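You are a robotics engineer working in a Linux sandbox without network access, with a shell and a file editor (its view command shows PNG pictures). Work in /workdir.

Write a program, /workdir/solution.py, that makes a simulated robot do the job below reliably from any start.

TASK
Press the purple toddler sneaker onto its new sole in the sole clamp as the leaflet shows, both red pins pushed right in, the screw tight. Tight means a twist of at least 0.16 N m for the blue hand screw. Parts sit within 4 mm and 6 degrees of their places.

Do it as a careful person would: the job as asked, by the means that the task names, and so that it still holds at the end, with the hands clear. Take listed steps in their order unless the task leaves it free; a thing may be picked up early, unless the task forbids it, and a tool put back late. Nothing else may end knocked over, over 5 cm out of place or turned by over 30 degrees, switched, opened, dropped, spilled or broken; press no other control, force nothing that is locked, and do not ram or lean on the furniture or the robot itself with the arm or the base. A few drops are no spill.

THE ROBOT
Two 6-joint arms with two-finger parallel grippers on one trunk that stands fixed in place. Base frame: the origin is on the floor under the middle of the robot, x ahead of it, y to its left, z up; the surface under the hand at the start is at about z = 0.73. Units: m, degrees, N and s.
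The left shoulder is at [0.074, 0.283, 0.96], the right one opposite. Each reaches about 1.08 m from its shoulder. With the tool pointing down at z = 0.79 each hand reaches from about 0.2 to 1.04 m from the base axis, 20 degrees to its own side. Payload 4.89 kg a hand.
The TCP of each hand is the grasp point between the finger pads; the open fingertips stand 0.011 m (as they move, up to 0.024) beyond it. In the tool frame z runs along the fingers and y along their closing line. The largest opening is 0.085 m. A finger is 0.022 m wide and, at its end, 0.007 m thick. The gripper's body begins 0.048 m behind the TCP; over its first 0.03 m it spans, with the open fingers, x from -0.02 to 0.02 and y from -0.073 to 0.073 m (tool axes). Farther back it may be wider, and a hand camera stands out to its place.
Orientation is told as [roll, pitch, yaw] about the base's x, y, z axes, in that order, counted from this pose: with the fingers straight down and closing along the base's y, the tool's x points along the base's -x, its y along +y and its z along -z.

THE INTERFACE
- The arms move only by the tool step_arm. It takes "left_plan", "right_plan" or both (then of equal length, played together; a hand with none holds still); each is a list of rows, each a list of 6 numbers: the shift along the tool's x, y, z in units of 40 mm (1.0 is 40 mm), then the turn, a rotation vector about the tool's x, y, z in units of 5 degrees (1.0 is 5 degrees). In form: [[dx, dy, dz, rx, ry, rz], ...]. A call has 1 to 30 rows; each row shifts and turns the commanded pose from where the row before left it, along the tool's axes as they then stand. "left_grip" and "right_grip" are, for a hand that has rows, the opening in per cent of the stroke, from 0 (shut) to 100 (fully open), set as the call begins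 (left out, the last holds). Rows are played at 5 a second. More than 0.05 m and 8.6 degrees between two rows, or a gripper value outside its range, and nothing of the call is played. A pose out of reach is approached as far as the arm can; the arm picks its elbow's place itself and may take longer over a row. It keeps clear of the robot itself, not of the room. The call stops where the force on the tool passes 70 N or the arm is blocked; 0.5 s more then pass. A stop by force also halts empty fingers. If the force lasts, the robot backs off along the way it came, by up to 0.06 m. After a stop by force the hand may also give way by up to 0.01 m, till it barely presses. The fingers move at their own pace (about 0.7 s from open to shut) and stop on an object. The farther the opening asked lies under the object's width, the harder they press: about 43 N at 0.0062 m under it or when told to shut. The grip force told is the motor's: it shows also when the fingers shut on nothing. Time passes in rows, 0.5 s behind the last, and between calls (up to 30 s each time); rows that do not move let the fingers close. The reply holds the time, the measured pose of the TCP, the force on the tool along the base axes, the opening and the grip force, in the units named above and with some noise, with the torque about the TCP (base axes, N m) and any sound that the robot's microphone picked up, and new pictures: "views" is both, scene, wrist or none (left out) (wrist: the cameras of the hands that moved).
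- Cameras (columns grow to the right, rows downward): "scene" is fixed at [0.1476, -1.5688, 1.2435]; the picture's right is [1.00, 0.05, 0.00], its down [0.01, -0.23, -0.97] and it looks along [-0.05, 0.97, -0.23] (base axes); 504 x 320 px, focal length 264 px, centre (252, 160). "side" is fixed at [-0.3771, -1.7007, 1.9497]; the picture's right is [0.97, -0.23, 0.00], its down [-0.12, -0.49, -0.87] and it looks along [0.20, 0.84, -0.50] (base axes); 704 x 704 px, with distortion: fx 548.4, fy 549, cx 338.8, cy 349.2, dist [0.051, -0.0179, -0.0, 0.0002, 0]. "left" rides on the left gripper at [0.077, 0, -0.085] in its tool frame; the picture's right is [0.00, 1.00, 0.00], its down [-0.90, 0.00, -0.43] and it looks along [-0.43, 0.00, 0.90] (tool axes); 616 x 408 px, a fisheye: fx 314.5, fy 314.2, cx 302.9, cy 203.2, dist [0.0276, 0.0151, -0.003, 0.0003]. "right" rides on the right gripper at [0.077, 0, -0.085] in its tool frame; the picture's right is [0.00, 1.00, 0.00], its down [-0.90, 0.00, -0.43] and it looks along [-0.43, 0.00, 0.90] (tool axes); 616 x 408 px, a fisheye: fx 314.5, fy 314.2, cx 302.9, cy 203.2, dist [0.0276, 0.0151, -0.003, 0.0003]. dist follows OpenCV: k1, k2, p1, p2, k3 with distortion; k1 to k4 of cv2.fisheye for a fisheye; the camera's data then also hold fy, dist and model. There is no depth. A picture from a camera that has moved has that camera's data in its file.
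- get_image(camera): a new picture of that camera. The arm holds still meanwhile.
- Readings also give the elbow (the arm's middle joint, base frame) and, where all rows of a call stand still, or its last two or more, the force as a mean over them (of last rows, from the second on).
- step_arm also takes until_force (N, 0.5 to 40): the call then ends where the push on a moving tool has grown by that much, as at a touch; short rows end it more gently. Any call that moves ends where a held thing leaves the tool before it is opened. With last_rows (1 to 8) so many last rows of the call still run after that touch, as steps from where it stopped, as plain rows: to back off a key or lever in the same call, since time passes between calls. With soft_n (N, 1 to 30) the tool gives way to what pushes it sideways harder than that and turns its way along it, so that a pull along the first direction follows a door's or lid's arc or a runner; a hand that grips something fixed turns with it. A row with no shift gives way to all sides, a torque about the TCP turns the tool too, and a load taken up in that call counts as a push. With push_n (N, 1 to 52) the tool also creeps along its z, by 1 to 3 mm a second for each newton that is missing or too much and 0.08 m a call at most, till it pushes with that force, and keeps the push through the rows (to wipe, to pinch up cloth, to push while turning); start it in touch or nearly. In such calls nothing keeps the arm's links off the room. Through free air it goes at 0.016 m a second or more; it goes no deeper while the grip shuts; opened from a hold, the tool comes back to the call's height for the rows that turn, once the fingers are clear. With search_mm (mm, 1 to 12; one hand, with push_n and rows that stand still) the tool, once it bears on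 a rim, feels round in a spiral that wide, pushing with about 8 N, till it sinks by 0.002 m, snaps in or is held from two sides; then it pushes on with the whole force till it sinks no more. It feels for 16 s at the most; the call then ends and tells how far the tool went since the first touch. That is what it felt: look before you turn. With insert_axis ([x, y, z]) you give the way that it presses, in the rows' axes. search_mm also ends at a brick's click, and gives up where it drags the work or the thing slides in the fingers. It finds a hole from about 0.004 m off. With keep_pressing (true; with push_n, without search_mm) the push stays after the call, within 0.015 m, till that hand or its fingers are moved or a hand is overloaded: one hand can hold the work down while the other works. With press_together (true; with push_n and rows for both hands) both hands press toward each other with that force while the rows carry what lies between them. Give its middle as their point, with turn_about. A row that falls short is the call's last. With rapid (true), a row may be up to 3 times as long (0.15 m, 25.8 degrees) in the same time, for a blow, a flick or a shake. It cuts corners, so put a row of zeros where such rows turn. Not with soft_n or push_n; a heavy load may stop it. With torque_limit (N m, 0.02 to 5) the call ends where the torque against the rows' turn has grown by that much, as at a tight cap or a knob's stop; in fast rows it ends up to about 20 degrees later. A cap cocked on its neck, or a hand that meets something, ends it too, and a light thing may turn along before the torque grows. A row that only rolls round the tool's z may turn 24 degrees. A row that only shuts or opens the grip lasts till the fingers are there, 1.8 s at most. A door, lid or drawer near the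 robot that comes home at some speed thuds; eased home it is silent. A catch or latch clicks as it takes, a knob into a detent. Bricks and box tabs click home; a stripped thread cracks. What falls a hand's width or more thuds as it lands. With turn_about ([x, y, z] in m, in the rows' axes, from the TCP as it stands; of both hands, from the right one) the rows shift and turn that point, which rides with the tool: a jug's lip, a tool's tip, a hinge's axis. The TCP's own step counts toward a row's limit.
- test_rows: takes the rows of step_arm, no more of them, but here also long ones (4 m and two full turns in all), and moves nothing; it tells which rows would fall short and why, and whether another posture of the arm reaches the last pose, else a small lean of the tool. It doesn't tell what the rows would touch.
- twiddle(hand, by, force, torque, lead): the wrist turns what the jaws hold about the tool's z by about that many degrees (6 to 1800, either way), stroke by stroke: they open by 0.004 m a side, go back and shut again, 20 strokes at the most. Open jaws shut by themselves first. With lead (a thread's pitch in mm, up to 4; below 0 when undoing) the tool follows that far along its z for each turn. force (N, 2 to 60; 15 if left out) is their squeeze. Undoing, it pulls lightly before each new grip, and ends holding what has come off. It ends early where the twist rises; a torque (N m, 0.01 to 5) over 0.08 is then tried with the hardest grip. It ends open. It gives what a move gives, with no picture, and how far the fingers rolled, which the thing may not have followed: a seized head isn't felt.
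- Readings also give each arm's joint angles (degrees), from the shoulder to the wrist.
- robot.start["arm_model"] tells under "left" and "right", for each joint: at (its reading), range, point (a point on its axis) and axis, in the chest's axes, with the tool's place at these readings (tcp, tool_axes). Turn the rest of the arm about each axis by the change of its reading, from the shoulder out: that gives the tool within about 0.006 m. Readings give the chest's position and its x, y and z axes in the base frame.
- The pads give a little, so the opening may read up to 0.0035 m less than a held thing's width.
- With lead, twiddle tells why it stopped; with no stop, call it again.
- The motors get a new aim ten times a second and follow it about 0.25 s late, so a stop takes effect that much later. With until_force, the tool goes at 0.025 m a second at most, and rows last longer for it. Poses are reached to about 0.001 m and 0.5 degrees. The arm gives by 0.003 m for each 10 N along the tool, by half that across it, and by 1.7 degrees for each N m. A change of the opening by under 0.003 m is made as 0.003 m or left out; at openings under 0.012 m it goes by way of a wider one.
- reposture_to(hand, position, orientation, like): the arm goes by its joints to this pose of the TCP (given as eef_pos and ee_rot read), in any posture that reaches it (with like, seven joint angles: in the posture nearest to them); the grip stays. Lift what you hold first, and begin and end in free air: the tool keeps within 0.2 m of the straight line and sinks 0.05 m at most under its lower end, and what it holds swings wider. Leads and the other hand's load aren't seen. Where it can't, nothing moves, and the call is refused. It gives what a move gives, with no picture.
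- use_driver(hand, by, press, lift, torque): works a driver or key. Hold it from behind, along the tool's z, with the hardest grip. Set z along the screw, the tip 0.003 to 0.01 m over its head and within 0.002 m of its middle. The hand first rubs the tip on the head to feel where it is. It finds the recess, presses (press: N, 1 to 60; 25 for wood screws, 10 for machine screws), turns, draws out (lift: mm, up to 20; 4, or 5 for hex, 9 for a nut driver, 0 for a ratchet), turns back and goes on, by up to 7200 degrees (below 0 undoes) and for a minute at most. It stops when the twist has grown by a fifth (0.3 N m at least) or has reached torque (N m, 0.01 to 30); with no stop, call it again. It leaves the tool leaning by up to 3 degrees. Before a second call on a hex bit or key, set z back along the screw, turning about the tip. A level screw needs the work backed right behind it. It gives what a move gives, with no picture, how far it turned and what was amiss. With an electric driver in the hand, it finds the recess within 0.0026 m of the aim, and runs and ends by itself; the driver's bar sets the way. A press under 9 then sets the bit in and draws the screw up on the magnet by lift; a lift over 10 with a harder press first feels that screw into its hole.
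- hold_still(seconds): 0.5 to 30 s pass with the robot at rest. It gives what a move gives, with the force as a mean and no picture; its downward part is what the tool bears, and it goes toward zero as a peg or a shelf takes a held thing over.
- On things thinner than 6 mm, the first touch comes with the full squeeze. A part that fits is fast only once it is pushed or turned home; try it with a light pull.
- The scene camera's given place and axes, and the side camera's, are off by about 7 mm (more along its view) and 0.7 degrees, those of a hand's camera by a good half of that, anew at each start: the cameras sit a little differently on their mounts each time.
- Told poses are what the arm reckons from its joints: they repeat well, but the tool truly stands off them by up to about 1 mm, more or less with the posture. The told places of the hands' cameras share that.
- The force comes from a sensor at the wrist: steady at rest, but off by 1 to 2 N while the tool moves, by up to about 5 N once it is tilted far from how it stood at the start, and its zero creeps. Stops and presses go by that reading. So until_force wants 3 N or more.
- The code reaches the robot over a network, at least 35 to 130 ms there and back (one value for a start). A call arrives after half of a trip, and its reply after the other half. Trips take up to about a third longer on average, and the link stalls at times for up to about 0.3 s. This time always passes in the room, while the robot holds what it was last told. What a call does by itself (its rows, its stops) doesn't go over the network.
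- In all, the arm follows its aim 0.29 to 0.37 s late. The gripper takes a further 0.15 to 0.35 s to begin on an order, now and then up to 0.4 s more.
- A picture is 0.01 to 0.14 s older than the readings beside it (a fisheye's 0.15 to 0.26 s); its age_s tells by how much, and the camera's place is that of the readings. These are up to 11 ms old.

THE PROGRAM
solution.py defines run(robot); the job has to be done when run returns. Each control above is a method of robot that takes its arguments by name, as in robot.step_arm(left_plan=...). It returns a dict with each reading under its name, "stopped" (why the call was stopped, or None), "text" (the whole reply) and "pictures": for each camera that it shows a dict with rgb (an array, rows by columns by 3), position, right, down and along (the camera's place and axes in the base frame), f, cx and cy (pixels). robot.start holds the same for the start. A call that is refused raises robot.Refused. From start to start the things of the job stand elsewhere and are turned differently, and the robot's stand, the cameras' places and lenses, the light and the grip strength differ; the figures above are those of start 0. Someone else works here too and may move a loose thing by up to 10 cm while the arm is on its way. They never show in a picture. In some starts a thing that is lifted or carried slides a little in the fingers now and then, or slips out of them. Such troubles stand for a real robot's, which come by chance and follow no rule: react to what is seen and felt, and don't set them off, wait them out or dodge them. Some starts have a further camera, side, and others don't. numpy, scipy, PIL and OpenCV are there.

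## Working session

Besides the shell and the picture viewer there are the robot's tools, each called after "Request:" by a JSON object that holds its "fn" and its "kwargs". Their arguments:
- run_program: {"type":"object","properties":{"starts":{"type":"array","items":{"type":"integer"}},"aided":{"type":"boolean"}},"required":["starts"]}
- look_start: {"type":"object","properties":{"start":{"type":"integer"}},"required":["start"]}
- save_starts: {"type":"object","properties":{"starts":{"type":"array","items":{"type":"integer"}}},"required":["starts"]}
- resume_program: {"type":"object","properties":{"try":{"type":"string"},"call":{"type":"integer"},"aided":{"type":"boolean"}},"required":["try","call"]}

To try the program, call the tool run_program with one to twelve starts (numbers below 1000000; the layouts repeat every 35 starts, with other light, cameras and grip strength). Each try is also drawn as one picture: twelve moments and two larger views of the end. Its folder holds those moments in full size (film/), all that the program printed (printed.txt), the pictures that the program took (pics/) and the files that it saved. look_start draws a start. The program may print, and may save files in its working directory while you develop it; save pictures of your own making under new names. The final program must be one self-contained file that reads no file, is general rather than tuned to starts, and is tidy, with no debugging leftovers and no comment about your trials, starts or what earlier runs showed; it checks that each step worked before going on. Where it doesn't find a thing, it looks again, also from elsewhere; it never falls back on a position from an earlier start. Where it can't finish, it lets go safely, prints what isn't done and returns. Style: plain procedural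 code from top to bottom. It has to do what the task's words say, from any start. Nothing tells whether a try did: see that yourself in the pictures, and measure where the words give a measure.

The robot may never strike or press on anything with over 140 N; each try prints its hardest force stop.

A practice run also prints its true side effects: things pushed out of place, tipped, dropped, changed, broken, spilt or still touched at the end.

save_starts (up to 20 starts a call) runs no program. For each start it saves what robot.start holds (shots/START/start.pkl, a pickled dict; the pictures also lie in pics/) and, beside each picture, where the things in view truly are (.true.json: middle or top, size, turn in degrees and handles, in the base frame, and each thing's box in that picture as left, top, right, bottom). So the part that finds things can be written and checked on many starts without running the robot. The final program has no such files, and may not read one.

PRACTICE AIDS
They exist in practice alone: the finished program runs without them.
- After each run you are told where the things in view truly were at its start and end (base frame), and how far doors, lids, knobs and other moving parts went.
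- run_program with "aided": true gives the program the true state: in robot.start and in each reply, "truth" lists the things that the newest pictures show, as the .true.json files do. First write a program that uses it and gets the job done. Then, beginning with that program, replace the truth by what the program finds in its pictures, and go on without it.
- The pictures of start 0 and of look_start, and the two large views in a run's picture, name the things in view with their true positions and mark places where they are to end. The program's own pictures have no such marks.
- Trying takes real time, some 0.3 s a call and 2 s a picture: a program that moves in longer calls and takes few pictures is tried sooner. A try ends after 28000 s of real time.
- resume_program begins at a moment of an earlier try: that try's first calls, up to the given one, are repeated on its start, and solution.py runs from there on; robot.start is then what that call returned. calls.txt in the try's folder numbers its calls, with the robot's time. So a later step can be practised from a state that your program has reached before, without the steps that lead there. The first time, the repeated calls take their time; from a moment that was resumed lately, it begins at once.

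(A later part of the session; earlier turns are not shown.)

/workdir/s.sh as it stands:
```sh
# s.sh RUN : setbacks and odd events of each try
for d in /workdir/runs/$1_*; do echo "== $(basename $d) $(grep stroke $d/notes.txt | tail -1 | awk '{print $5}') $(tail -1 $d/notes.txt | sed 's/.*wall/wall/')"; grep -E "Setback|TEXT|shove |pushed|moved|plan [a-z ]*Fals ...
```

Request:
{"fn": "run_program", "kwargs": {"starts": [92,93,95,97,98,99,100,101,102,103,104,109]}}

```text
start 92: the program ran to its end; ended at 1037 s after 350 calls; force stops 0; side effects: none; picture: runs/034_start92/film.png
truly, at the start (base frame, m): shaped foam pad middle [0.776, 0.34, 0.735], turned -112.0 degrees; small white sole middle [0.842, 0.186, 0.735], turned -5.0 degrees; purple toddler sneaker middle [0.816, -0.228, 0.758], turned 4.0 degrees; wooden pressing block middle [0.779, -0.047, 0.765], turned -53.0 degrees; cross beam middle [0.725, -0.02, 0.745], turned -90.0 degrees; red lock pin middle [0.652, 0.063, 0.739], turned 120.0 degrees; red lock pin middle [0.659, -0.287, 0.739], turned 144.0 degrees; blue hand screw middle [0.972, -0.258, 0.742], turned 102.0 degrees; small polishing brush middle [0.74, 0.465, 0.741], turned 0.0 degrees
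truly, at the end (base frame, m): shaped foam pad middle [0.861, -0.019, 0.751], turned -90.0 degrees; small white sole middle [0.861, -0.02, 0.761], turned -90.0 degrees; purple toddler sneaker middle [0.861, -0.02, 0.794], turned -91.0 degrees; wooden pressing block middle [0.86, 0.021, 0.809], turned 90.0 degrees; cross beam middle [0.86, -0.019, 0.869], turned -90.0 degrees; red lock pin middle [0.855, 0.1, 0.865], turned -90.0 degrees; red lock pin middle [0.855, -0.14, 0.865], turned -90.0 degrees; blue hand screw middle [0.86, 0.022, 0.881], turned 96.0 degrees; small polishing brush middle [0.74, 0.465, 0.741], turned 0.0 degrees; blue kit box right front ear middle [0.702, 0.581, 0.731], turned to -0.0 degrees (shut 90.0, open 0.0); blue kit box inner wall middle [0.653, 0.7, 0.731], turned to 0.0 degrees (shut 90.0, open 0.0); blue kit box wall top middle [0.678, 0.7, 0.731], turned to -0.0 degrees (shut 90.0, open 0.0); blue kit box front wall middle [0.704, 0.7, 0.731], turned to -0.0 degrees (shut 90.0, open 0.0); blue kit box right side middle [0.793, 0.581, 0.731], turned to 0.0 degrees (shut 90.0, open 0.0)
truly, parts that move: blue kit box right front ear turns from 90 (shut) to 0 (open) degrees: -0 at the start, -0 to -0 on the way, -0 at the end; blue kit box inner wall turns from 90 (shut) to 0 (open) degrees: 0 at the start, 0 to 0 on the way, 0 at the end; blue kit box wall top turns from 90 (shut) to 0 (open) degrees: -0 at the start, -0 to -0 on the way, -0 at the end; blue kit box front wall turns from 90 (shut) to 0 (open) degrees: -0 at the start, -0 to -0 on the way, -0 at the end; blue kit box right side turns from 90 (shut) to 0 (open) degrees: 0 at the start, 0 to 0 on the way, 0 at the end; blue kit box right back ear turns from 90 (shut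) to 0 (open) degrees: 0 at the start, 0 to 0 on the way, 0 at the end; blue kit box right lid wing turns from 90 (shut) to 0 (open) degrees: 0 at the start, 0 to 0 on the way, 0 at the end; blue kit box back wall turns from 90 (shut) to 0 (open) degrees: -0 at the start, -0 to -0 on the way, -0 at the end
Done: the sneaker is pressed onto its sole, both pins are in and the screw is tight.

start 93: the program ran to its end; ended at 1126 s after 366 calls; force stops 0; side effects: none; picture: runs/034_start93/film.png
truly, at the start (base frame, m): shaped foam pad middle [0.814, 0.344, 0.735], turned 9.0 degrees; small white sole middle [0.764, 0.17, 0.735], turned 6.0 degrees; purple toddler sneaker middle [0.869, -0.206, 0.758], turned -169.0 degrees; wooden pressing block middle [0.761, -0.328, 0.765], turned 170.0 degrees; cross beam middle [0.716, -0.046, 0.745], turned -91.0 degrees; red lock pin middle [0.66, -0.029, 0.739], turned 167.0 degrees; red lock pin middle [0.636, -0.357, 0.739], turned 121.0 degrees; blue hand screw middle [1.02, -0.369, 0.742], turned 68.0 degrees; small polishing brush middle [0.74, 0.465, 0.741], turned 0.0 degrees
truly, at the end (base frame, m): shaped foam pad middle [0.861, -0.021, 0.751], turned -91.0 degrees; small white sole middle [0.86, -0.021, 0.761], turned -91.0 degrees; purple toddler sneaker middle [0.861, -0.019, 0.794], turned -90.0 degrees; wooden pressing block middle [0.859, 0.02, 0.809], turned -88.0 degrees; cross beam middle [0.86, -0.02, 0.869], turned -90.0 degrees; red lock pin middle [0.856, 0.1, 0.865], turned -90.0 degrees; red lock pin middle [0.855, -0.14, 0.865], turned -90.0 degrees; blue hand screw middle [0.86, 0.021, 0.881], turned 39.0 degrees; small polishing brush middle [0.74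, 0.465, 0.741], turned 0.0 degrees; blue kit box right front ear middle [0.702, 0.581, 0.731], turned to -0.0 degrees (shut 90.0, open 0.0); blue kit box inner wall middle [0.653, 0.7, 0.731], turned to 0.0 degrees (shut 90.0, open 0.0); blue kit box wall top middle [0.678, 0.7, 0.731], turned to -0.0 degrees (shut 90.0, open 0.0); blue kit box front wall middle [0.704, 0.7, 0.731], turned to -0.0 degrees (shut 90.0, open 0.0); blue kit box right side middle [0.793, 0.581, 0.731], turned to 0.0 degrees (shut 90.0, open 0.0)
truly, parts that move: blue kit box right front ear turns from 90 (shut) to 0 (open) degrees: -0 at the start, -0 to -0 on the way, -0 at the end; blue kit box inner wall turns from 90 (shut) to 0 (open) degrees: 0 at the start, 0 to 0 on the way, 0 at the end; blue kit box wall top turns from 90 (shut) to 0 (open) degrees: -0 at the start, -0 to -0 on the way, -0 at the end; blue kit box front wall turns from 90 (shut) to 0 (open) degrees: -0 at the start, -0 to -0 on the way, -0 at the end; blue kit box right side turns from 90 (shut) to 0 (open) degrees: 0 at the start, 0 to 0 on the way, 0 at the end; blue kit box right back ear turns from 90 (shut) to 0 (open) degrees: 0 at the start, 0 to 0 on the way, 0 at the end; blue kit box right lid wing turns from 90 (shut) to 0 (open) degrees: 0 at the start, 0 to 0 on the way, 0 at the end; blue kit box back wall turns from 90 (shut) to 0 (open) degrees: -0 at the start, -0 to -0 on the way, -0 at the end
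Done: the sneaker is pressed onto its sole, both pins are in and the screw is tight.

start 95: the program ran to its end; ended at 1072 s after 363 calls; force stops 0; side effects: none; picture: runs/034_start95/film.png
truly, at the start (base frame, m): shaped foam pad middle [0.8, 0.379, 0.735], turned -1.0 degrees; small white sole middle [0.755, 0.194, 0.735], turned 0.0 degrees; purple toddler sneaker middle [0.827, -0.241, 0.758], turned 7.0 degrees; wooden pressing block middle [0.819, -0.339, 0.765], turned 59.0 degrees; cross beam middle [0.766, 0.005, 0.745], turned -93.0 degrees; red lock pin middle [0.694, 0.098, 0.739], turned -57.0 degrees; red lock pin middle [0.664, -0.166, 0.739], turned 89.0 degrees; blue hand screw middle [1.001, -0.269, 0.742], turned 168.0 degrees; small polishing brush middle [0.74, 0.465, 0.741], turned 0.0 degrees; blue kit box right front ear middle [0.702, 0.581, 0.731], turned to -0.0 degrees (shut 90.0, open 0.0); blue kit box right side middle [0.793, 0.581, 0.731], turned to 0.0 degrees (shut 90.0, open 0.0)
truly, at the end (base frame, m): shaped foam pad middle [0.86, -0.02, 0.751], turned -90.0 degrees; small white sole middle [0.861, -0.019, 0.761], turned -90.0 degrees; purple toddler sneaker middle [0.86, -0.02, 0.794], turned -91.0 degrees; wooden pressing block middle [0.859, 0.021, 0.809], turned -89.0 degrees; cross beam middle [0.86, -0.02, 0.869], turned -90.0 degrees; red lock pin middle [0.856, 0.1, 0.865], turned -90.0 degrees; red lock pin middle [0.855, -0.14, 0.865], turned -90.0 degrees; blue hand screw middle [0.86, 0.021, 0.881], turned 95.0 degrees; small polishing brush middle [0.74, 0.465, 0.741], turned 0.0 degrees; blue kit box right front ear middle [0.702, 0.581, 0.731], turned to -0.0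 degrees (shut 90.0, open 0.0); blue kit box inner wall middle [0.653, 0.7, 0.731], turned to 0.0 degrees (shut 90.0, open 0.0); blue kit box wall top middle [0.678, 0.7, 0.731], turned to -0.0 degrees (shut 90.0, open 0.0); blue kit box front wall middle [0.704, 0.7, 0.731], turned to -0.0 degrees (shut 90.0, open 0.0); blue kit box right side middle [0.793, 0.581, 0.731], turned to 0.0 degrees (shut 90.0, open 0.0)
truly, parts that move: blue kit box right front ear turns from 90 (shut) to 0 (open) degrees: -0 at the start, -0 to -0 on the way, -0 at the end; blue kit box right side turns from 90 (shut) to 0 (open) degrees: 0 at the start, 0 to 0 on the way, 0 at the end; blue kit box inner wall turns from 90 (shut) to 0 (open) degrees: 0 at the start, 0 to 0 on the way, 0 at the end; blue kit box wall top turns from 90 (shut) to 0 (open) degrees: -0 at the start, -0 to -0 on the way, -0 at the end; blue kit box front wall turns from 90 (shut) to 0 (open) degrees: -0 at the start, -0 to -0 on the way, -0 at the end; blue kit box right back ear turns from 90 (shut) to 0 (open) degrees: 0 at the start, 0 to 0 on the way, 0 at the end; blue kit box right lid wing turns from 90 (shut) to 0 (open) degrees: 0 at the start, 0 to 0 on the way, 0 at the end
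Done: the sneaker is pressed onto its sole, both pins are in and the screw is tight.

start 97: the program ran to its end; ended at 1039 s after 359 calls; force stops 0; side effects: none; picture: runs/034_start97/film.png
truly, at the start (base frame, m): shaped foam pad middle [0.791, 0.347, 0.735], turned -147.0 degrees; small white sole middle [0.867, 0.208, 0.735], turned -4.0 degrees; purple toddler sneaker middle [0.809, -0.233, 0.758], turned -7.0 degrees; wooden pressing block middle [0.945, -0.377, 0.765], turned -138.0 degrees; cross beam middle [0.665, -0.314, 0.745], turned -90.0 degrees; red lock pin middle [0.68, 0.201, 0.739], turned 138.0 degrees; red lock pin middle [0.722, 0.009, 0.739], turned 2.0 degrees; blue hand screw middle [0.972, -0.272, 0.742], turned -22.0 degrees
truly, at the end (base frame, m): shaped foam pad middle [0.861, -0.02, 0.751], turned -90.0 degrees; small white sole middle [0.861, -0.02, 0.761], turned -90.0 degrees; purple toddler sneaker middle [0.861, -0.02, 0.794], turned -91.0 degrees; wooden pressing block middle [0.86, 0.021, 0.809], turned -89.0 degrees; cross beam middle [0.86, -0.021, 0.869], turned -90.0 degrees; red lock pin middle [0.855, 0.099, 0.865], turned -90.0 degrees; red lock pin middle [0.855, -0.141, 0.865], turned -90.0 degrees; blue hand screw middle [0.86, 0.02, 0.881], turned 95.0 degrees; small polishing brush middle [0.74, 0.465, 0.741], turned 0.0 degrees; blue kit box right front ear middle [0.702, 0.581, 0.731], turned to -0.0 degrees (shut 90.0, open 0.0); blue kit box inner wall middle [0.653, 0.7, 0.731], turned to 0.0 degrees (shut 90.0, open 0.0); blue kit box wall top middle [0.678, 0.7, 0.731], turned to -0.0 degrees (shut 90.0, open 0.0); blue kit box front wall middle [0.704, 0.7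, 0.731], turned to -0.0 degrees (shut 90.0, open 0.0); blue kit box right side middle [0.793, 0.581, 0.731], turned to 0.0 degrees (shut 90.0, open 0.0)
truly, parts that move: blue kit box right front ear turns from 90 (shut) to 0 (open) degrees: -0 at the start, -0 to -0 on the way, -0 at the end; blue kit box inner wall turns from 90 (shut) to 0 (open) degrees: 0 at the start, 0 to 0 on the way, 0 at the end; blue kit box wall top turns from 90 (shut) to 0 (open) degrees: -0 at the start, -0 to -0 on the way, -0 at the end; blue kit box front wall turns from 90 (shut) to 0 (open) degrees: -0 at the start, -0 to -0 on the way, -0 at the end; blue kit box right side turns from 90 (shut) to 0 (open) degrees: 0 at the start, 0 to 0 on the way, 0 at the end; blue kit box right back ear turns from 90 (shut) to 0 (open) degrees: 0 at the start, 0 to 0 on the way, 0 at the end; blue kit box right lid wing turns from 90 (shut) to 0 (open) degrees: 0 at the start, 0 to 0 on the way, 0 at the end; blue kit box back wall turns from 90 (shut) to 0 (open) degrees: -0 at the start, -0 to -0 on the way, -0 at the end
Done: the sneaker is pressed onto its sole, both pins are in and the screw is tight.

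start 98: the program ran to its end; ended at 1063 s after 355 calls; force stops 0; side effects: none; picture: runs/034_start98/film.png
truly, at the start (base frame, m): shaped foam pad middle [0.884, 0.367, 0.735], turned -173.0 degrees; small white sole middle [0.802, 0.181, 0.735], turned 2.0 degrees; purple toddler sneaker middle [0.761, -0.281, 0.758], turned -153.0 degrees; wooden pressing block middle [1.009, -0.224, 0.765], turned 137.0 degrees; cross beam middle [0.745, -0.04, 0.745], turned -100.0 degrees; red lock pin middle [0.639, 0.111, 0.739], turned -163.0 degrees; red lock pin middle [0.656, -0.056, 0.739], turned -128.0 degrees; blue hand screw middle [0.952, -0.314, 0.742], turned -150.0 degrees
truly, at the end (base frame, m): shaped foam pad middle [0.862, -0.019, 0.751], turned -90.0 degrees; small white sole middle [0.861, -0.019, 0.761], turned -90.0 degrees; purple toddler sneaker middle [0.86, -0.02, 0.794], turned -91.0 degrees; wooden pressing block middle [0.859, 0.022, 0.809], turned -90.0 degrees; cross beam middle [0.86, -0.02, 0.869], turned -90.0 degrees; red lock pin middle [0.855, 0.1, 0.865], turned -90.0 degrees; red lock pin middle [0.855, -0.141, 0.865], turned -90.0 degrees; blue hand screw middle [0.86, 0.021, 0.881], turned 99.0 degrees; small polishing brush middle [0.74, 0.465, 0.741], turned 0.0 degrees; blue kit box right front ear middle [0.702, 0.581, 0.731], turned to -0.0 degrees (shut 90.0, open 0.0); blue kit box inner wall middle [0.653, 0.7, 0.731], turned to 0.0 degrees (shut 90.0, open 0.0); blue kit box wall top middle [0.678, 0.7, 0.731], turned to -0.0 degrees (shut 90.0, open 0.0); blue kit box front wall middle [0.704, 0.7, 0.731], turned to -0.0 degrees (shut 90.0, open 0.0); blue kit box right side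 middle [0.793, 0.581, 0.731], turned to 0.0 degrees (shut 90.0, open 0.0)
truly, parts that move: blue kit box right front ear turns from 90 (shut) to 0 (open) degrees: -0 at the start, -0 to -0 on the way, -0 at the end; blue kit box inner wall turns from 90 (shut) to 0 (open) degrees: 0 at the start, 0 to 0 on the way, 0 at the end; blue kit box wall top turns from 90 (shut) to 0 (open) degrees: -0 at the start, -0 to -0 on the way, -0 at the end; blue kit box front wall turns from 90 (shut) to 0 (open) degrees: -0 at the start, -0 to -0 on the way, -0 at the end; blue kit box right side turns from 90 (shut) to 0 (open) degrees: 0 at the start, 0 to 0 on the way, 0 at the end; blue kit box right back ear turns from 90 (shut) to 0 (open) degrees: 0 at the start, 0 to 0 on the way, 0 at the end; blue kit box right lid wing turns from 90 (shut) to 0 (open) degrees: 0 at the start, 0 to 0 on the way, 0 at the end; blue kit box back wall turns from 90 (shut) to 0 (open) degrees: -0 at the start, -0 to -0 on the way, -0 at the end
Done: the sneaker is pressed onto its sole, both pins are in and the screw is tight.

start 99: the program ran to its end; ended at 1115 s after 370 calls; force stops 0; side effects: none; picture: runs/034_start99/film.png
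truly, at the start (base frame, m): shaped foam pad middle [0.782, 0.327, 0.735], turned -25.0 degrees; small white sole middle [0.761, 0.197, 0.735], turned 0.0 degrees; purple toddler sneaker middle [0.887, -0.221, 0.758], turned 2.0 degrees; wooden pressing block middle [1.051, -0.286, 0.765], turned 92.0 degrees; cross beam middle [0.755, -0.038, 0.745], turned -83.0 degrees; red lock pin middle [0.67, 0.062, 0.739], turned 27.0 degrees; red lock pin middle [0.666, -0.041, 0.739], turned -6.0 degrees; blue hand screw middle [0.799, -0.349, 0.742], turned 52.0 degrees
truly, at the end (base frame, m): shaped foam pad middle [0.862, -0.021, 0.751], turned -90.0 degrees; small white sole middle [0.86, -0.02, 0.761], turned -90.0 degrees; purple toddler sneaker middle [0.861, -0.02, 0.794], turned -91.0 degrees; wooden pressing block middle [0.86, 0.021, 0.809], turned -89.0 degrees; cross beam middle [0.86, -0.02, 0.869], turned -90.0 degrees; red lock pin middle [0.856, 0.101, 0.865], turned -90.0 degrees; red lock pin middle [0.855, -0.14, 0.865], turned -90.0 degrees; blue hand screw middle [0.86, 0.021, 0.881], turned 98.0 degrees; small polishing brush middle [0.74, 0.465, 0.741], turned 0.0 degrees; blue kit box right front ear middle [0.702, 0.581, 0.731], turned to -0.0 degrees (shut 90.0, open 0.0); blue kit box inner wall middle [0.653, 0.7, 0.731], turned to 0.0 degrees (shut 90.0, open 0.0); blue kit box wall top middle [0.678, 0.7, 0.731], turned to -0.0 degrees (shut 90.0, open 0.0); blue kit box front wall middle [0.704, 0.7, 0.731], turned to -0.0 degrees (shut 90.0, open 0.0); blue kit box right side middle [0.793, 0.581, 0.731], turned to 0.0 degrees (shut 90.0, open 0.0)
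truly, parts that move: blue kit box right front ear turns from 90 (shut) to 0 (open) degrees: -0 at the start, -0 to -0 on the way, -0 at the end; blue kit box inner wall turns from 90 (shut) to 0 (open) degrees: 0 at the start, 0 to 0 on the way, 0 at the end; blue kit box wall top turns from 90 (shut) to 0 (open) degrees: -0 at the start, -0 to -0 on the way, -0 at the end; blue kit box front wall turns from 90 (shut) to 0 (open) degrees: -0 at the start, -0 to -0 on the way, -0 at the end; blue kit box right side turns from 90 (shut) to 0 (open) degrees: 0 at the start, 0 to 0 on the way, 0 at the end; blue kit box right back ear turns from 90 (shut) to 0 (open) degrees: 0 at the start, 0 to 0 on the way, 0 at the end; blue kit box right lid wing turns from 90 (shut) to 0 (open) degrees: 0 at the start, 0 to 0 on the way, 0 at the end
Done: the sneaker is pressed onto its sole, both pins are in and the screw is tight.

start 100: the program ran to its end; ended at 1062 s after 359 calls; force stops 0; side effects: none; picture: runs/034_start100/film.png
truly, at the start (base frame, m): shaped foam pad middle [0.939, 0.387, 0.735], turned 113.0 degrees; small white sole middle [0.811, 0.197, 0.735], turned -3.0 degrees; purple toddler sneaker middle [0.869, -0.223, 0.758], turned -10.0 degrees; wooden pressing block middle [0.639, -0.099, 0.765], turned -84.0 degrees; cross beam middle [0.723, -0.022, 0.745], turned -100.0 degrees; red lock pin middle [0.66, 0.22, 0.739], turned 146.0 degrees; red lock pin middle [0.685, -0.2, 0.739], turned -60.0 degrees; blue hand screw middle [0.765, -0.331, 0.742], turned 53.0 degrees
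truly, at the end (base frame, m): shaped foam pad middle [0.861, -0.02, 0.751], turned -90.0 degrees; small white sole middle [0.86, -0.02, 0.761], turned -90.0 degrees; purple toddler sneaker middle [0.861, -0.02, 0.794], turned -90.0 degrees; wooden pressing block middle [0.859, 0.02, 0.809], turned -89.0 degrees; cross beam middle [0.86, -0.02, 0.869], turned -90.0 degrees; red lock pin middle [0.855, 0.1, 0.865], turned -90.0 degrees; red lock pin middle [0.855, -0.14, 0.864], turned -90.0 degrees; blue hand screw middle [0.86, 0.021, 0.881], turned 69.0 degrees; small polishing brush middle [0.74, 0.465, 0.741], turned 0.0 degrees; blue kit box right front ear middle [0.702, 0.581, 0.731], turned to -0.0 degrees (shut 90.0, open 0.0); blue kit box inner wall middle [0.653, 0.7, 0.731], turned to 0.0 degrees (shut 90.0, open 0.0); blue kit box front wall middle [0.704, 0.7, 0.731], turned to -0.0 degrees (shut 90.0, open 0.0); blue kit box right side middle [0.793, 0.581, 0.731], turned to 0.0 degrees (shut 90.0, open 0.0)
truly, parts that move: blue kit box right front ear turns from 90 (shut) to 0 (open) degrees: -0 at the start, -0 to -0 on the way, -0 at the end; blue kit box inner wall turns from 90 (shut) to 0 (open) degrees: 0 at the start, 0 to 0 on the way, 0 at the end; blue kit box wall top turns from 90 (shut) to 0 (open) degrees: -0 at the start, -0 to -0 on the way, -0 at the end; blue kit box front wall turns from 90 (shut) to 0 (open) degrees: -0 at the start, -0 to -0 on the way, -0 at the end; blue kit box right side turns from 90 (shut) to 0 (open) degrees: 0 at the start, 0 to 0 on the way, 0 at the end; blue kit box right back ear turns from 90 (shut) to 0 (open) degrees: 0 at the start, 0 to 0 on the way, 0 at the end; blue kit box right lid wing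 turns from 90 (shut) to 0 (open) degrees: 0 at the start, 0 to 0 on the way, 0 at the end; blue kit box lid turns from 90 (shut) to 0 (open) degrees: -0 at the start, -0 to -0 on the way, -0 at the end
Done: the sneaker is pressed onto its sole, both pins are in and the screw is tight.

start 101: the program ran to its end; ended at 1148 s after 385 calls; force stops 0; side effects: none; picture: runs/034_start101/film.png
truly, at the start (base frame, m): shaped foam pad middle [0.84, 0.301, 0.735], turned 172.0 degrees; small white sole middle [0.833, 0.181, 0.735], turned 1.0 degrees; purple toddler sneaker middle [0.81, -0.23, 0.758], turned 3.0 degrees; wooden pressing block middle [0.718, -0.333, 0.765], turned 140.0 degrees; cross beam middle [0.726, -0.034, 0.745], turned -95.0 degrees; red lock pin middle [0.659, 0.225, 0.739], turned 163.0 degrees; red lock pin middle [0.66, -0.108, 0.739], turned 10.0 degrees; blue hand screw middle [1.027, -0.332, 0.742], turned -167.0 degrees; small polishing brush middle [0.74, 0.465, 0.741], turned 0.0 degrees
truly, at the end (base frame, m): shaped foam pad middle [0.861, -0.019, 0.751], turned -91.0 degrees; small white sole middle [0.86, -0.021, 0.761], turned -90.0 degrees; purple toddler sneaker middle [0.86, -0.02, 0.794], turned -91.0 degrees; wooden pressing block middle [0.86, 0.021, 0.809], turned 90.0 degrees; cross beam middle [0.86, -0.02, 0.869], turned -90.0 degrees; red lock pin middle [0.855, 0.1, 0.865], turned -90.0 degrees; red lock pin middle [0.855, -0.14, 0.865], turned -90.0 degrees; blue hand screw middle [0.86, 0.021, 0.881], turned 94.0 degrees; small polishing brush middle [0.74, 0.465, 0.741], turned 0.0 degrees; blue kit box right front ear middle [0.702, 0.581, 0.731], turned to -0.0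 degrees (shut 90.0, open 0.0); blue kit box inner wall middle [0.653, 0.7, 0.731], turned to 0.0 degrees (shut 90.0, open 0.0); blue kit box wall top middle [0.678, 0.7, 0.731], turned to -0.0 degrees (shut 90.0, open 0.0); blue kit box front wall middle [0.704, 0.7, 0.731], turned to -0.0 degrees (shut 90.0, open 0.0); blue kit box right side middle [0.793, 0.581, 0.731], turned to 0.0 degrees (shut 90.0, open 0.0)
truly, parts that move: blue kit box right front ear turns from 90 (shut) to 0 (open) degrees: -0 at the start, -0 to -0 on the way, -0 at the end; blue kit box inner wall turns from 90 (shut) to 0 (open) degrees: 0 at the start, 0 to 0 on the way, 0 at the end; blue kit box wall top turns from 90 (shut) to 0 (open) degrees: -0 at the start, -0 to -0 on the way, -0 at the end; blue kit box front wall turns from 90 (shut) to 0 (open) degrees: -0 at the start, -0 to -0 on the way, -0 at the end; blue kit box right side turns from 90 (shut) to 0 (open) degrees: 0 at the start, 0 to 0 on the way, 0 at the end; blue kit box right back ear turns from 90 (shut) to 0 (open) degrees: 0 at the start, 0 to 0 on the way, 0 at the end; blue kit box right lid wing turns from 90 (shut) to 0 (open) degrees: 0 at the start, 0 to 0 on the way, 0 at the end; blue kit box back wall turns from 90 (shut) to 0 (open) degrees: -0 at the start, -0 to -0 on the way, -0 at the end
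Done: the sneaker is pressed onto its sole, both pins are in and the screw is tight.

start 102: the program ran to its end; ended at 1013 s after 354 calls; force stops 0; side effects: none; picture: runs/034_start102/film.png
truly, at the start (base frame, m): shaped foam pad middle [0.718, 0.367, 0.735], turned -177.0 degrees; small white sole middle [0.868, 0.181, 0.735], turned -7.0 degrees; purple toddler sneaker middle [0.8, -0.225, 0.758], turned 0.0 degrees; wooden pressing block middle [0.835, -0.305, 0.765], turned 131.0 degrees; cross beam middle [0.706, -0.051, 0.745], turned 56.0 degrees; red lock pin middle [0.71, 0.115, 0.739], turned -114.0 degrees; red lock pin middle [0.65, -0.321, 0.739], turned -131.0 degrees; blue hand screw middle [0.924, -0.374, 0.742], turned 88.0 degrees; small polishing brush middle [0.74, 0.465, 0.741], turned 0.0 degrees
truly, at the end (base frame, m): shaped foam pad middle [0.86, -0.019, 0.751], turned -91.0 degrees; small white sole middle [0.86, -0.02, 0.761], turned -90.0 degrees; purple toddler sneaker middle [0.861, -0.021, 0.794], turned -92.0 degrees; wooden pressing block middle [0.86, 0.02, 0.809], turned 91.0 degrees; cross beam middle [0.86, -0.021, 0.869], turned -90.0 degrees; red lock pin middle [0.855, 0.099, 0.865], turned -90.0 degrees; red lock pin middle [0.855, -0.141, 0.865], turned -90.0 degrees; blue hand screw middle [0.86, 0.02, 0.881], turned 96.0 degrees; small polishing brush middle [0.74, 0.465, 0.741], turned 0.0 degrees; blue kit box right front ear middle [0.702, 0.581, 0.731], turned to -0.0 degrees (shut 90.0, open 0.0); blue kit box inner wall middle [0.653, 0.7, 0.731], turned to 0.0 degrees (shut 90.0, open 0.0); blue kit box wall top middle [0.678, 0.7, 0.731], turned to -0.0 degrees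 (shut 90.0, open 0.0); blue kit box front wall middle [0.704, 0.7, 0.731], turned to -0.0 degrees (shut 90.0, open 0.0); blue kit box right side middle [0.793, 0.581, 0.731], turned to 0.0 degrees (shut 90.0, open 0.0)
truly, parts that move: blue kit box right front ear turns from 90 (shut) to 0 (open) degrees: -0 at the start, -0 to -0 on the way, -0 at the end; blue kit box inner wall turns from 90 (shut) to 0 (open) degrees: 0 at the start, 0 to 0 on the way, 0 at the end; blue kit box wall top turns from 90 (shut) to 0 (open) degrees: -0 at the start, -0 to -0 on the way, -0 at the end; blue kit box front wall turns from 90 (shut) to 0 (open) degrees: -0 at the start, -0 to -0 on the way, -0 at the end; blue kit box right side turns from 90 (shut) to 0 (open) degrees: 0 at the start, 0 to 0 on the way, 0 at the end; blue kit box right back ear turns from 90 (shut) to 0 (open) degrees: 0 at the start, 0 to 0 on the way, 0 at the end; blue kit box right lid wing turns from 90 (shut) to 0 (open) degrees: 0 at the start, 0 to 0 on the way, 0 at the end
Done: the sneaker is pressed onto its sole, both pins are in and the screw is tight.

start 103: the program ran to its end; ended at 1381 s after 449 calls; force stops 0; side effects: none; picture: runs/034_start103/film.png
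truly, at the start (base frame, m): shaped foam pad middle [0.945, 0.364, 0.735], turned -175.0 degrees; small white sole middle [0.863, 0.189, 0.735], turned -169.0 degrees; purple toddler sneaker middle [0.894, -0.21, 0.758], turned -14.0 degrees; wooden pressing block middle [0.779, -0.314, 0.765], turned 17.0 degrees; cross beam middle [0.693, -0.114, 0.745], turned -77.0 degrees; red lock pin middle [0.693, 0.083, 0.739], turned -32.0 degrees; red lock pin middle [0.791, -0.005, 0.739], turned -20.0 degrees; blue hand screw middle [0.979, -0.328, 0.742], turned -58.0 degrees; small polishing brush middle [0.74, 0.465, 0.741], turned 0.0 degrees
truly, at the end (base frame, m): shaped foam pad middle [0.86, -0.02, 0.751], turned -90.0 degrees; small white sole middle [0.862, -0.019, 0.761], turned -90.0 degrees; purple toddler sneaker middle [0.86, -0.021, 0.794], turned -92.0 degrees; wooden pressing block middle [0.86, 0.02, 0.809], turned 90.0 degrees; cross beam middle [0.86, -0.019, 0.869], turned -90.0 degrees; red lock pin middle [0.855, 0.1, 0.865], turned -90.0 degrees; red lock pin middle [0.855, -0.14, 0.865], turned -90.0 degrees; blue hand screw middle [0.86, 0.022, 0.881], turned 99.0 degrees; small polishing brush middle [0.74, 0.465, 0.741], turned 0.0 degrees; blue kit box inner wall middle [0.653, 0.7, 0.731], turned to 0.0 degrees (shut 90.0, open 0.0); blue kit box right side middle [0.793, 0.581, 0.731], turned to 0.0 degrees (shut 90.0, open 0.0)
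truly, parts that move: blue kit box right front ear turns from 90 (shut) to 0 (open) degrees: -0 at the start, -0 to -0 on the way, -0 at the end; blue kit box inner wall turns from 90 (shut) to 0 (open) degrees: 0 at the start, 0 to 0 on the way, 0 at the end; blue kit box wall top turns from 90 (shut) to 0 (open) degrees: -0 at the start, -0 to -0 on the way, -0 at the end; blue kit box front wall turns from 90 (shut) to 0 (open) degrees: -0 at the start, -0 to -0 on the way, -0 at the end; blue kit box right side turns from 90 (shut) to 0 (open) degrees: 0 at the start, 0 to 0 on the way, 0 at the end; blue kit box right back ear turns from 90 (shut) to 0 (open) degrees: 0 at the start, 0 to 0 on the way, 0 at the end; blue kit box right lid wing turns from 90 (shut) to 0 (open) degrees: 0 at the start, 0 to 0 on the way, 0 at the end; blue kit box lid turns from 90 (shut) to 0 (open) degrees: -0 at the start, -0 to -0 on the way, -0 at the end
Done: the sneaker is pressed onto its sole, both pins are in and the screw is tight.

start 104: the program ran to its end; ended at 1019 s after 338 calls; force stops 0; side effects: none; picture: runs/034_start104/film.png
truly, at the start (base frame, m): shaped foam pad middle [0.757, 0.318, 0.735], turned 28.0 degrees; small white sole middle [0.737, 0.179, 0.735], turned 2.0 degrees; purple toddler sneaker middle [0.8, -0.225, 0.758], turned 0.0 degrees; wooden pressing block middle [0.721, -0.362, 0.765], turned 162.0 degrees; cross beam middle [0.764, -0.027, 0.745], turned -93.0 degrees; red lock pin middle [0.655, -0.07, 0.739], turned -82.0 degrees; red lock pin middle [0.662, -0.207, 0.739], turned 125.0 degrees; blue hand screw middle [0.85, -0.309, 0.742], turned 176.0 degrees
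truly, at the end (base frame, m): shaped foam pad middle [0.861, -0.02, 0.751], turned -91.0 degrees; small white sole middle [0.861, -0.02, 0.761], turned -91.0 degrees; purple toddler sneaker middle [0.86, -0.02, 0.794], turned -91.0 degrees; wooden pressing block middle [0.86, 0.021, 0.809], turned -89.0 degrees; cross beam middle [0.86, -0.02, 0.869], turned -90.0 degrees; red lock pin middle [0.855, 0.1, 0.865], turned -90.0 degrees; red lock pin middle [0.855, -0.14, 0.865], turned -90.0 degrees; blue hand screw middle [0.86, 0.021, 0.881], turned 100.0 degrees; small polishing brush middle [0.74, 0.465, 0.741], turned 0.0 degrees; blue kit box right front ear middle [0.702, 0.581, 0.731], turned to -0.0 degrees (shut 90.0, open 0.0); blue kit box inner wall middle [0.653, 0.7, 0.731], turned to 0.0 degrees (shut 90.0, open 0.0); blue kit box front wall middle [0.704, 0.7, 0.731], turned to -0.0 degrees (shut 90.0, open 0.0); blue kit box right side middle [0.793, 0.581, 0.731], turned to 0.0 degrees (shut 90.0, open 0.0)
truly, parts that move: blue kit box right front ear turns from 90 (shut) to 0 (open) degrees: -0 at the start, -0 to -0 on the way, -0 at the end; blue kit box inner wall turns from 90 (shut) to 0 (open) degrees: 0 at the start, 0 to 0 on the way, 0 at the end; blue kit box wall top turns from 90 (shut) to 0 (open) degrees: -0 at the start, -0 to -0 on the way, -0 at the end; blue kit box front wall turns from 90 (shut) to 0 (open) degrees: -0 at the start, -0 to -0 on the way, -0 at the end; blue kit box right side turns from 90 (shut) to 0 (open) degrees: 0 at the start, 0 to 0 on the way, 0 at the end; blue kit box right back ear turns from 90 (shut) to 0 (open) degrees: 0 at the start, 0 to 0 on the way, 0 at the end; blue kit box right lid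 wing turns from 90 (shut) to 0 (open) degrees: 0 at the start, 0 to 0 on the way, 0 at the end
Done: the sneaker is pressed onto its sole, both pins are in and the screw is tight.

start 109: the program ran to its end; ended at 1121 s after 369 calls; force stops 0; side effects: none; picture: runs/034_start109/film.png
truly, at the start (base frame, m): shaped foam pad middle [0.86, 0.323, 0.735], turned 27.0 degrees; small white sole middle [0.838, 0.182, 0.735], turned 13.0 degrees; purple toddler sneaker middle [0.826, -0.303, 0.758], turned -85.0 degrees; wooden pressing block middle [0.767, -0.147, 0.765], turned 128.0 degrees; cross beam middle [0.682, -0.021, 0.745], turned 78.0 degrees; red lock pin middle [0.669, 0.186, 0.739], turned -53.0 degrees; red lock pin middle [0.702, -0.274, 0.739], turned -78.0 degrees; blue hand screw middle [0.956, -0.336, 0.742], turned 116.0 degrees; left cream footbed middle [0.875, -0.51, 0.734], turned 0.0 degrees
truly, at the end (base frame, m): shaped foam pad middle [0.86, -0.021, 0.751], turned -91.0 degrees; small white sole middle [0.86, -0.019, 0.761], turned -89.0 degrees; purple toddler sneaker middle [0.861, -0.02, 0.794], turned -90.0 degrees; wooden pressing block middle [0.86, 0.021, 0.809], turned -88.0 degrees; cross beam middle [0.86, -0.02, 0.869], turned -90.0 degrees; red lock pin middle [0.856, 0.1, 0.865], turned -90.0 degrees; red lock pin middle [0.855, -0.14, 0.865], turned -90.0 degrees; blue hand screw middle [0.86, 0.021, 0.881], turned -171.0 degrees; small polishing brush middle [0.74, 0.465, 0.741], turned 0.0 degrees; blue kit box right front ear middle [0.702, 0.581, 0.731], turned to -0.0 degrees (shut 90.0, open 0.0); blue kit box right side middle [0.793, 0.581, 0.731], turned to 0.0 degrees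 (shut 90.0, open 0.0)
truly, parts that move: blue kit box right front ear turns from 90 (shut) to 0 (open) degrees: -0 at the start, -0 to -0 on the way, -0 at the end; blue kit box inner wall turns from 90 (shut) to 0 (open) degrees: 0 at the start, 0 to 0 on the way, 0 at the end; blue kit box wall top turns from 90 (shut) to 0 (open) degrees: -0 at the start, -0 to -0 on the way, -0 at the end; blue kit box front wall turns from 90 (shut) to 0 (open) degrees: -0 at the start, -0 to -0 on the way, -0 at the end; blue kit box right side turns from 90 (shut) to 0 (open) degrees: 0 at the start, 0 to 0 on the way, 0 at the end; blue kit box right back ear turns from 90 (shut) to 0 (open) degrees: 0 at the start, 0 to 0 on the way, 0 at the end; blue kit box right lid wing turns from 90 (shut) to 0 (open) degrees: 0 at the start, 0 to 0 on the way, 0 at the end; blue kit box back wall turns from 90 (shut) to 0 (open) degrees: -0 at the start, -0 to -0 on the way, -0 at the end
Done: the sneaker is pressed onto its sole, both pins are in and the screw is tight.
```

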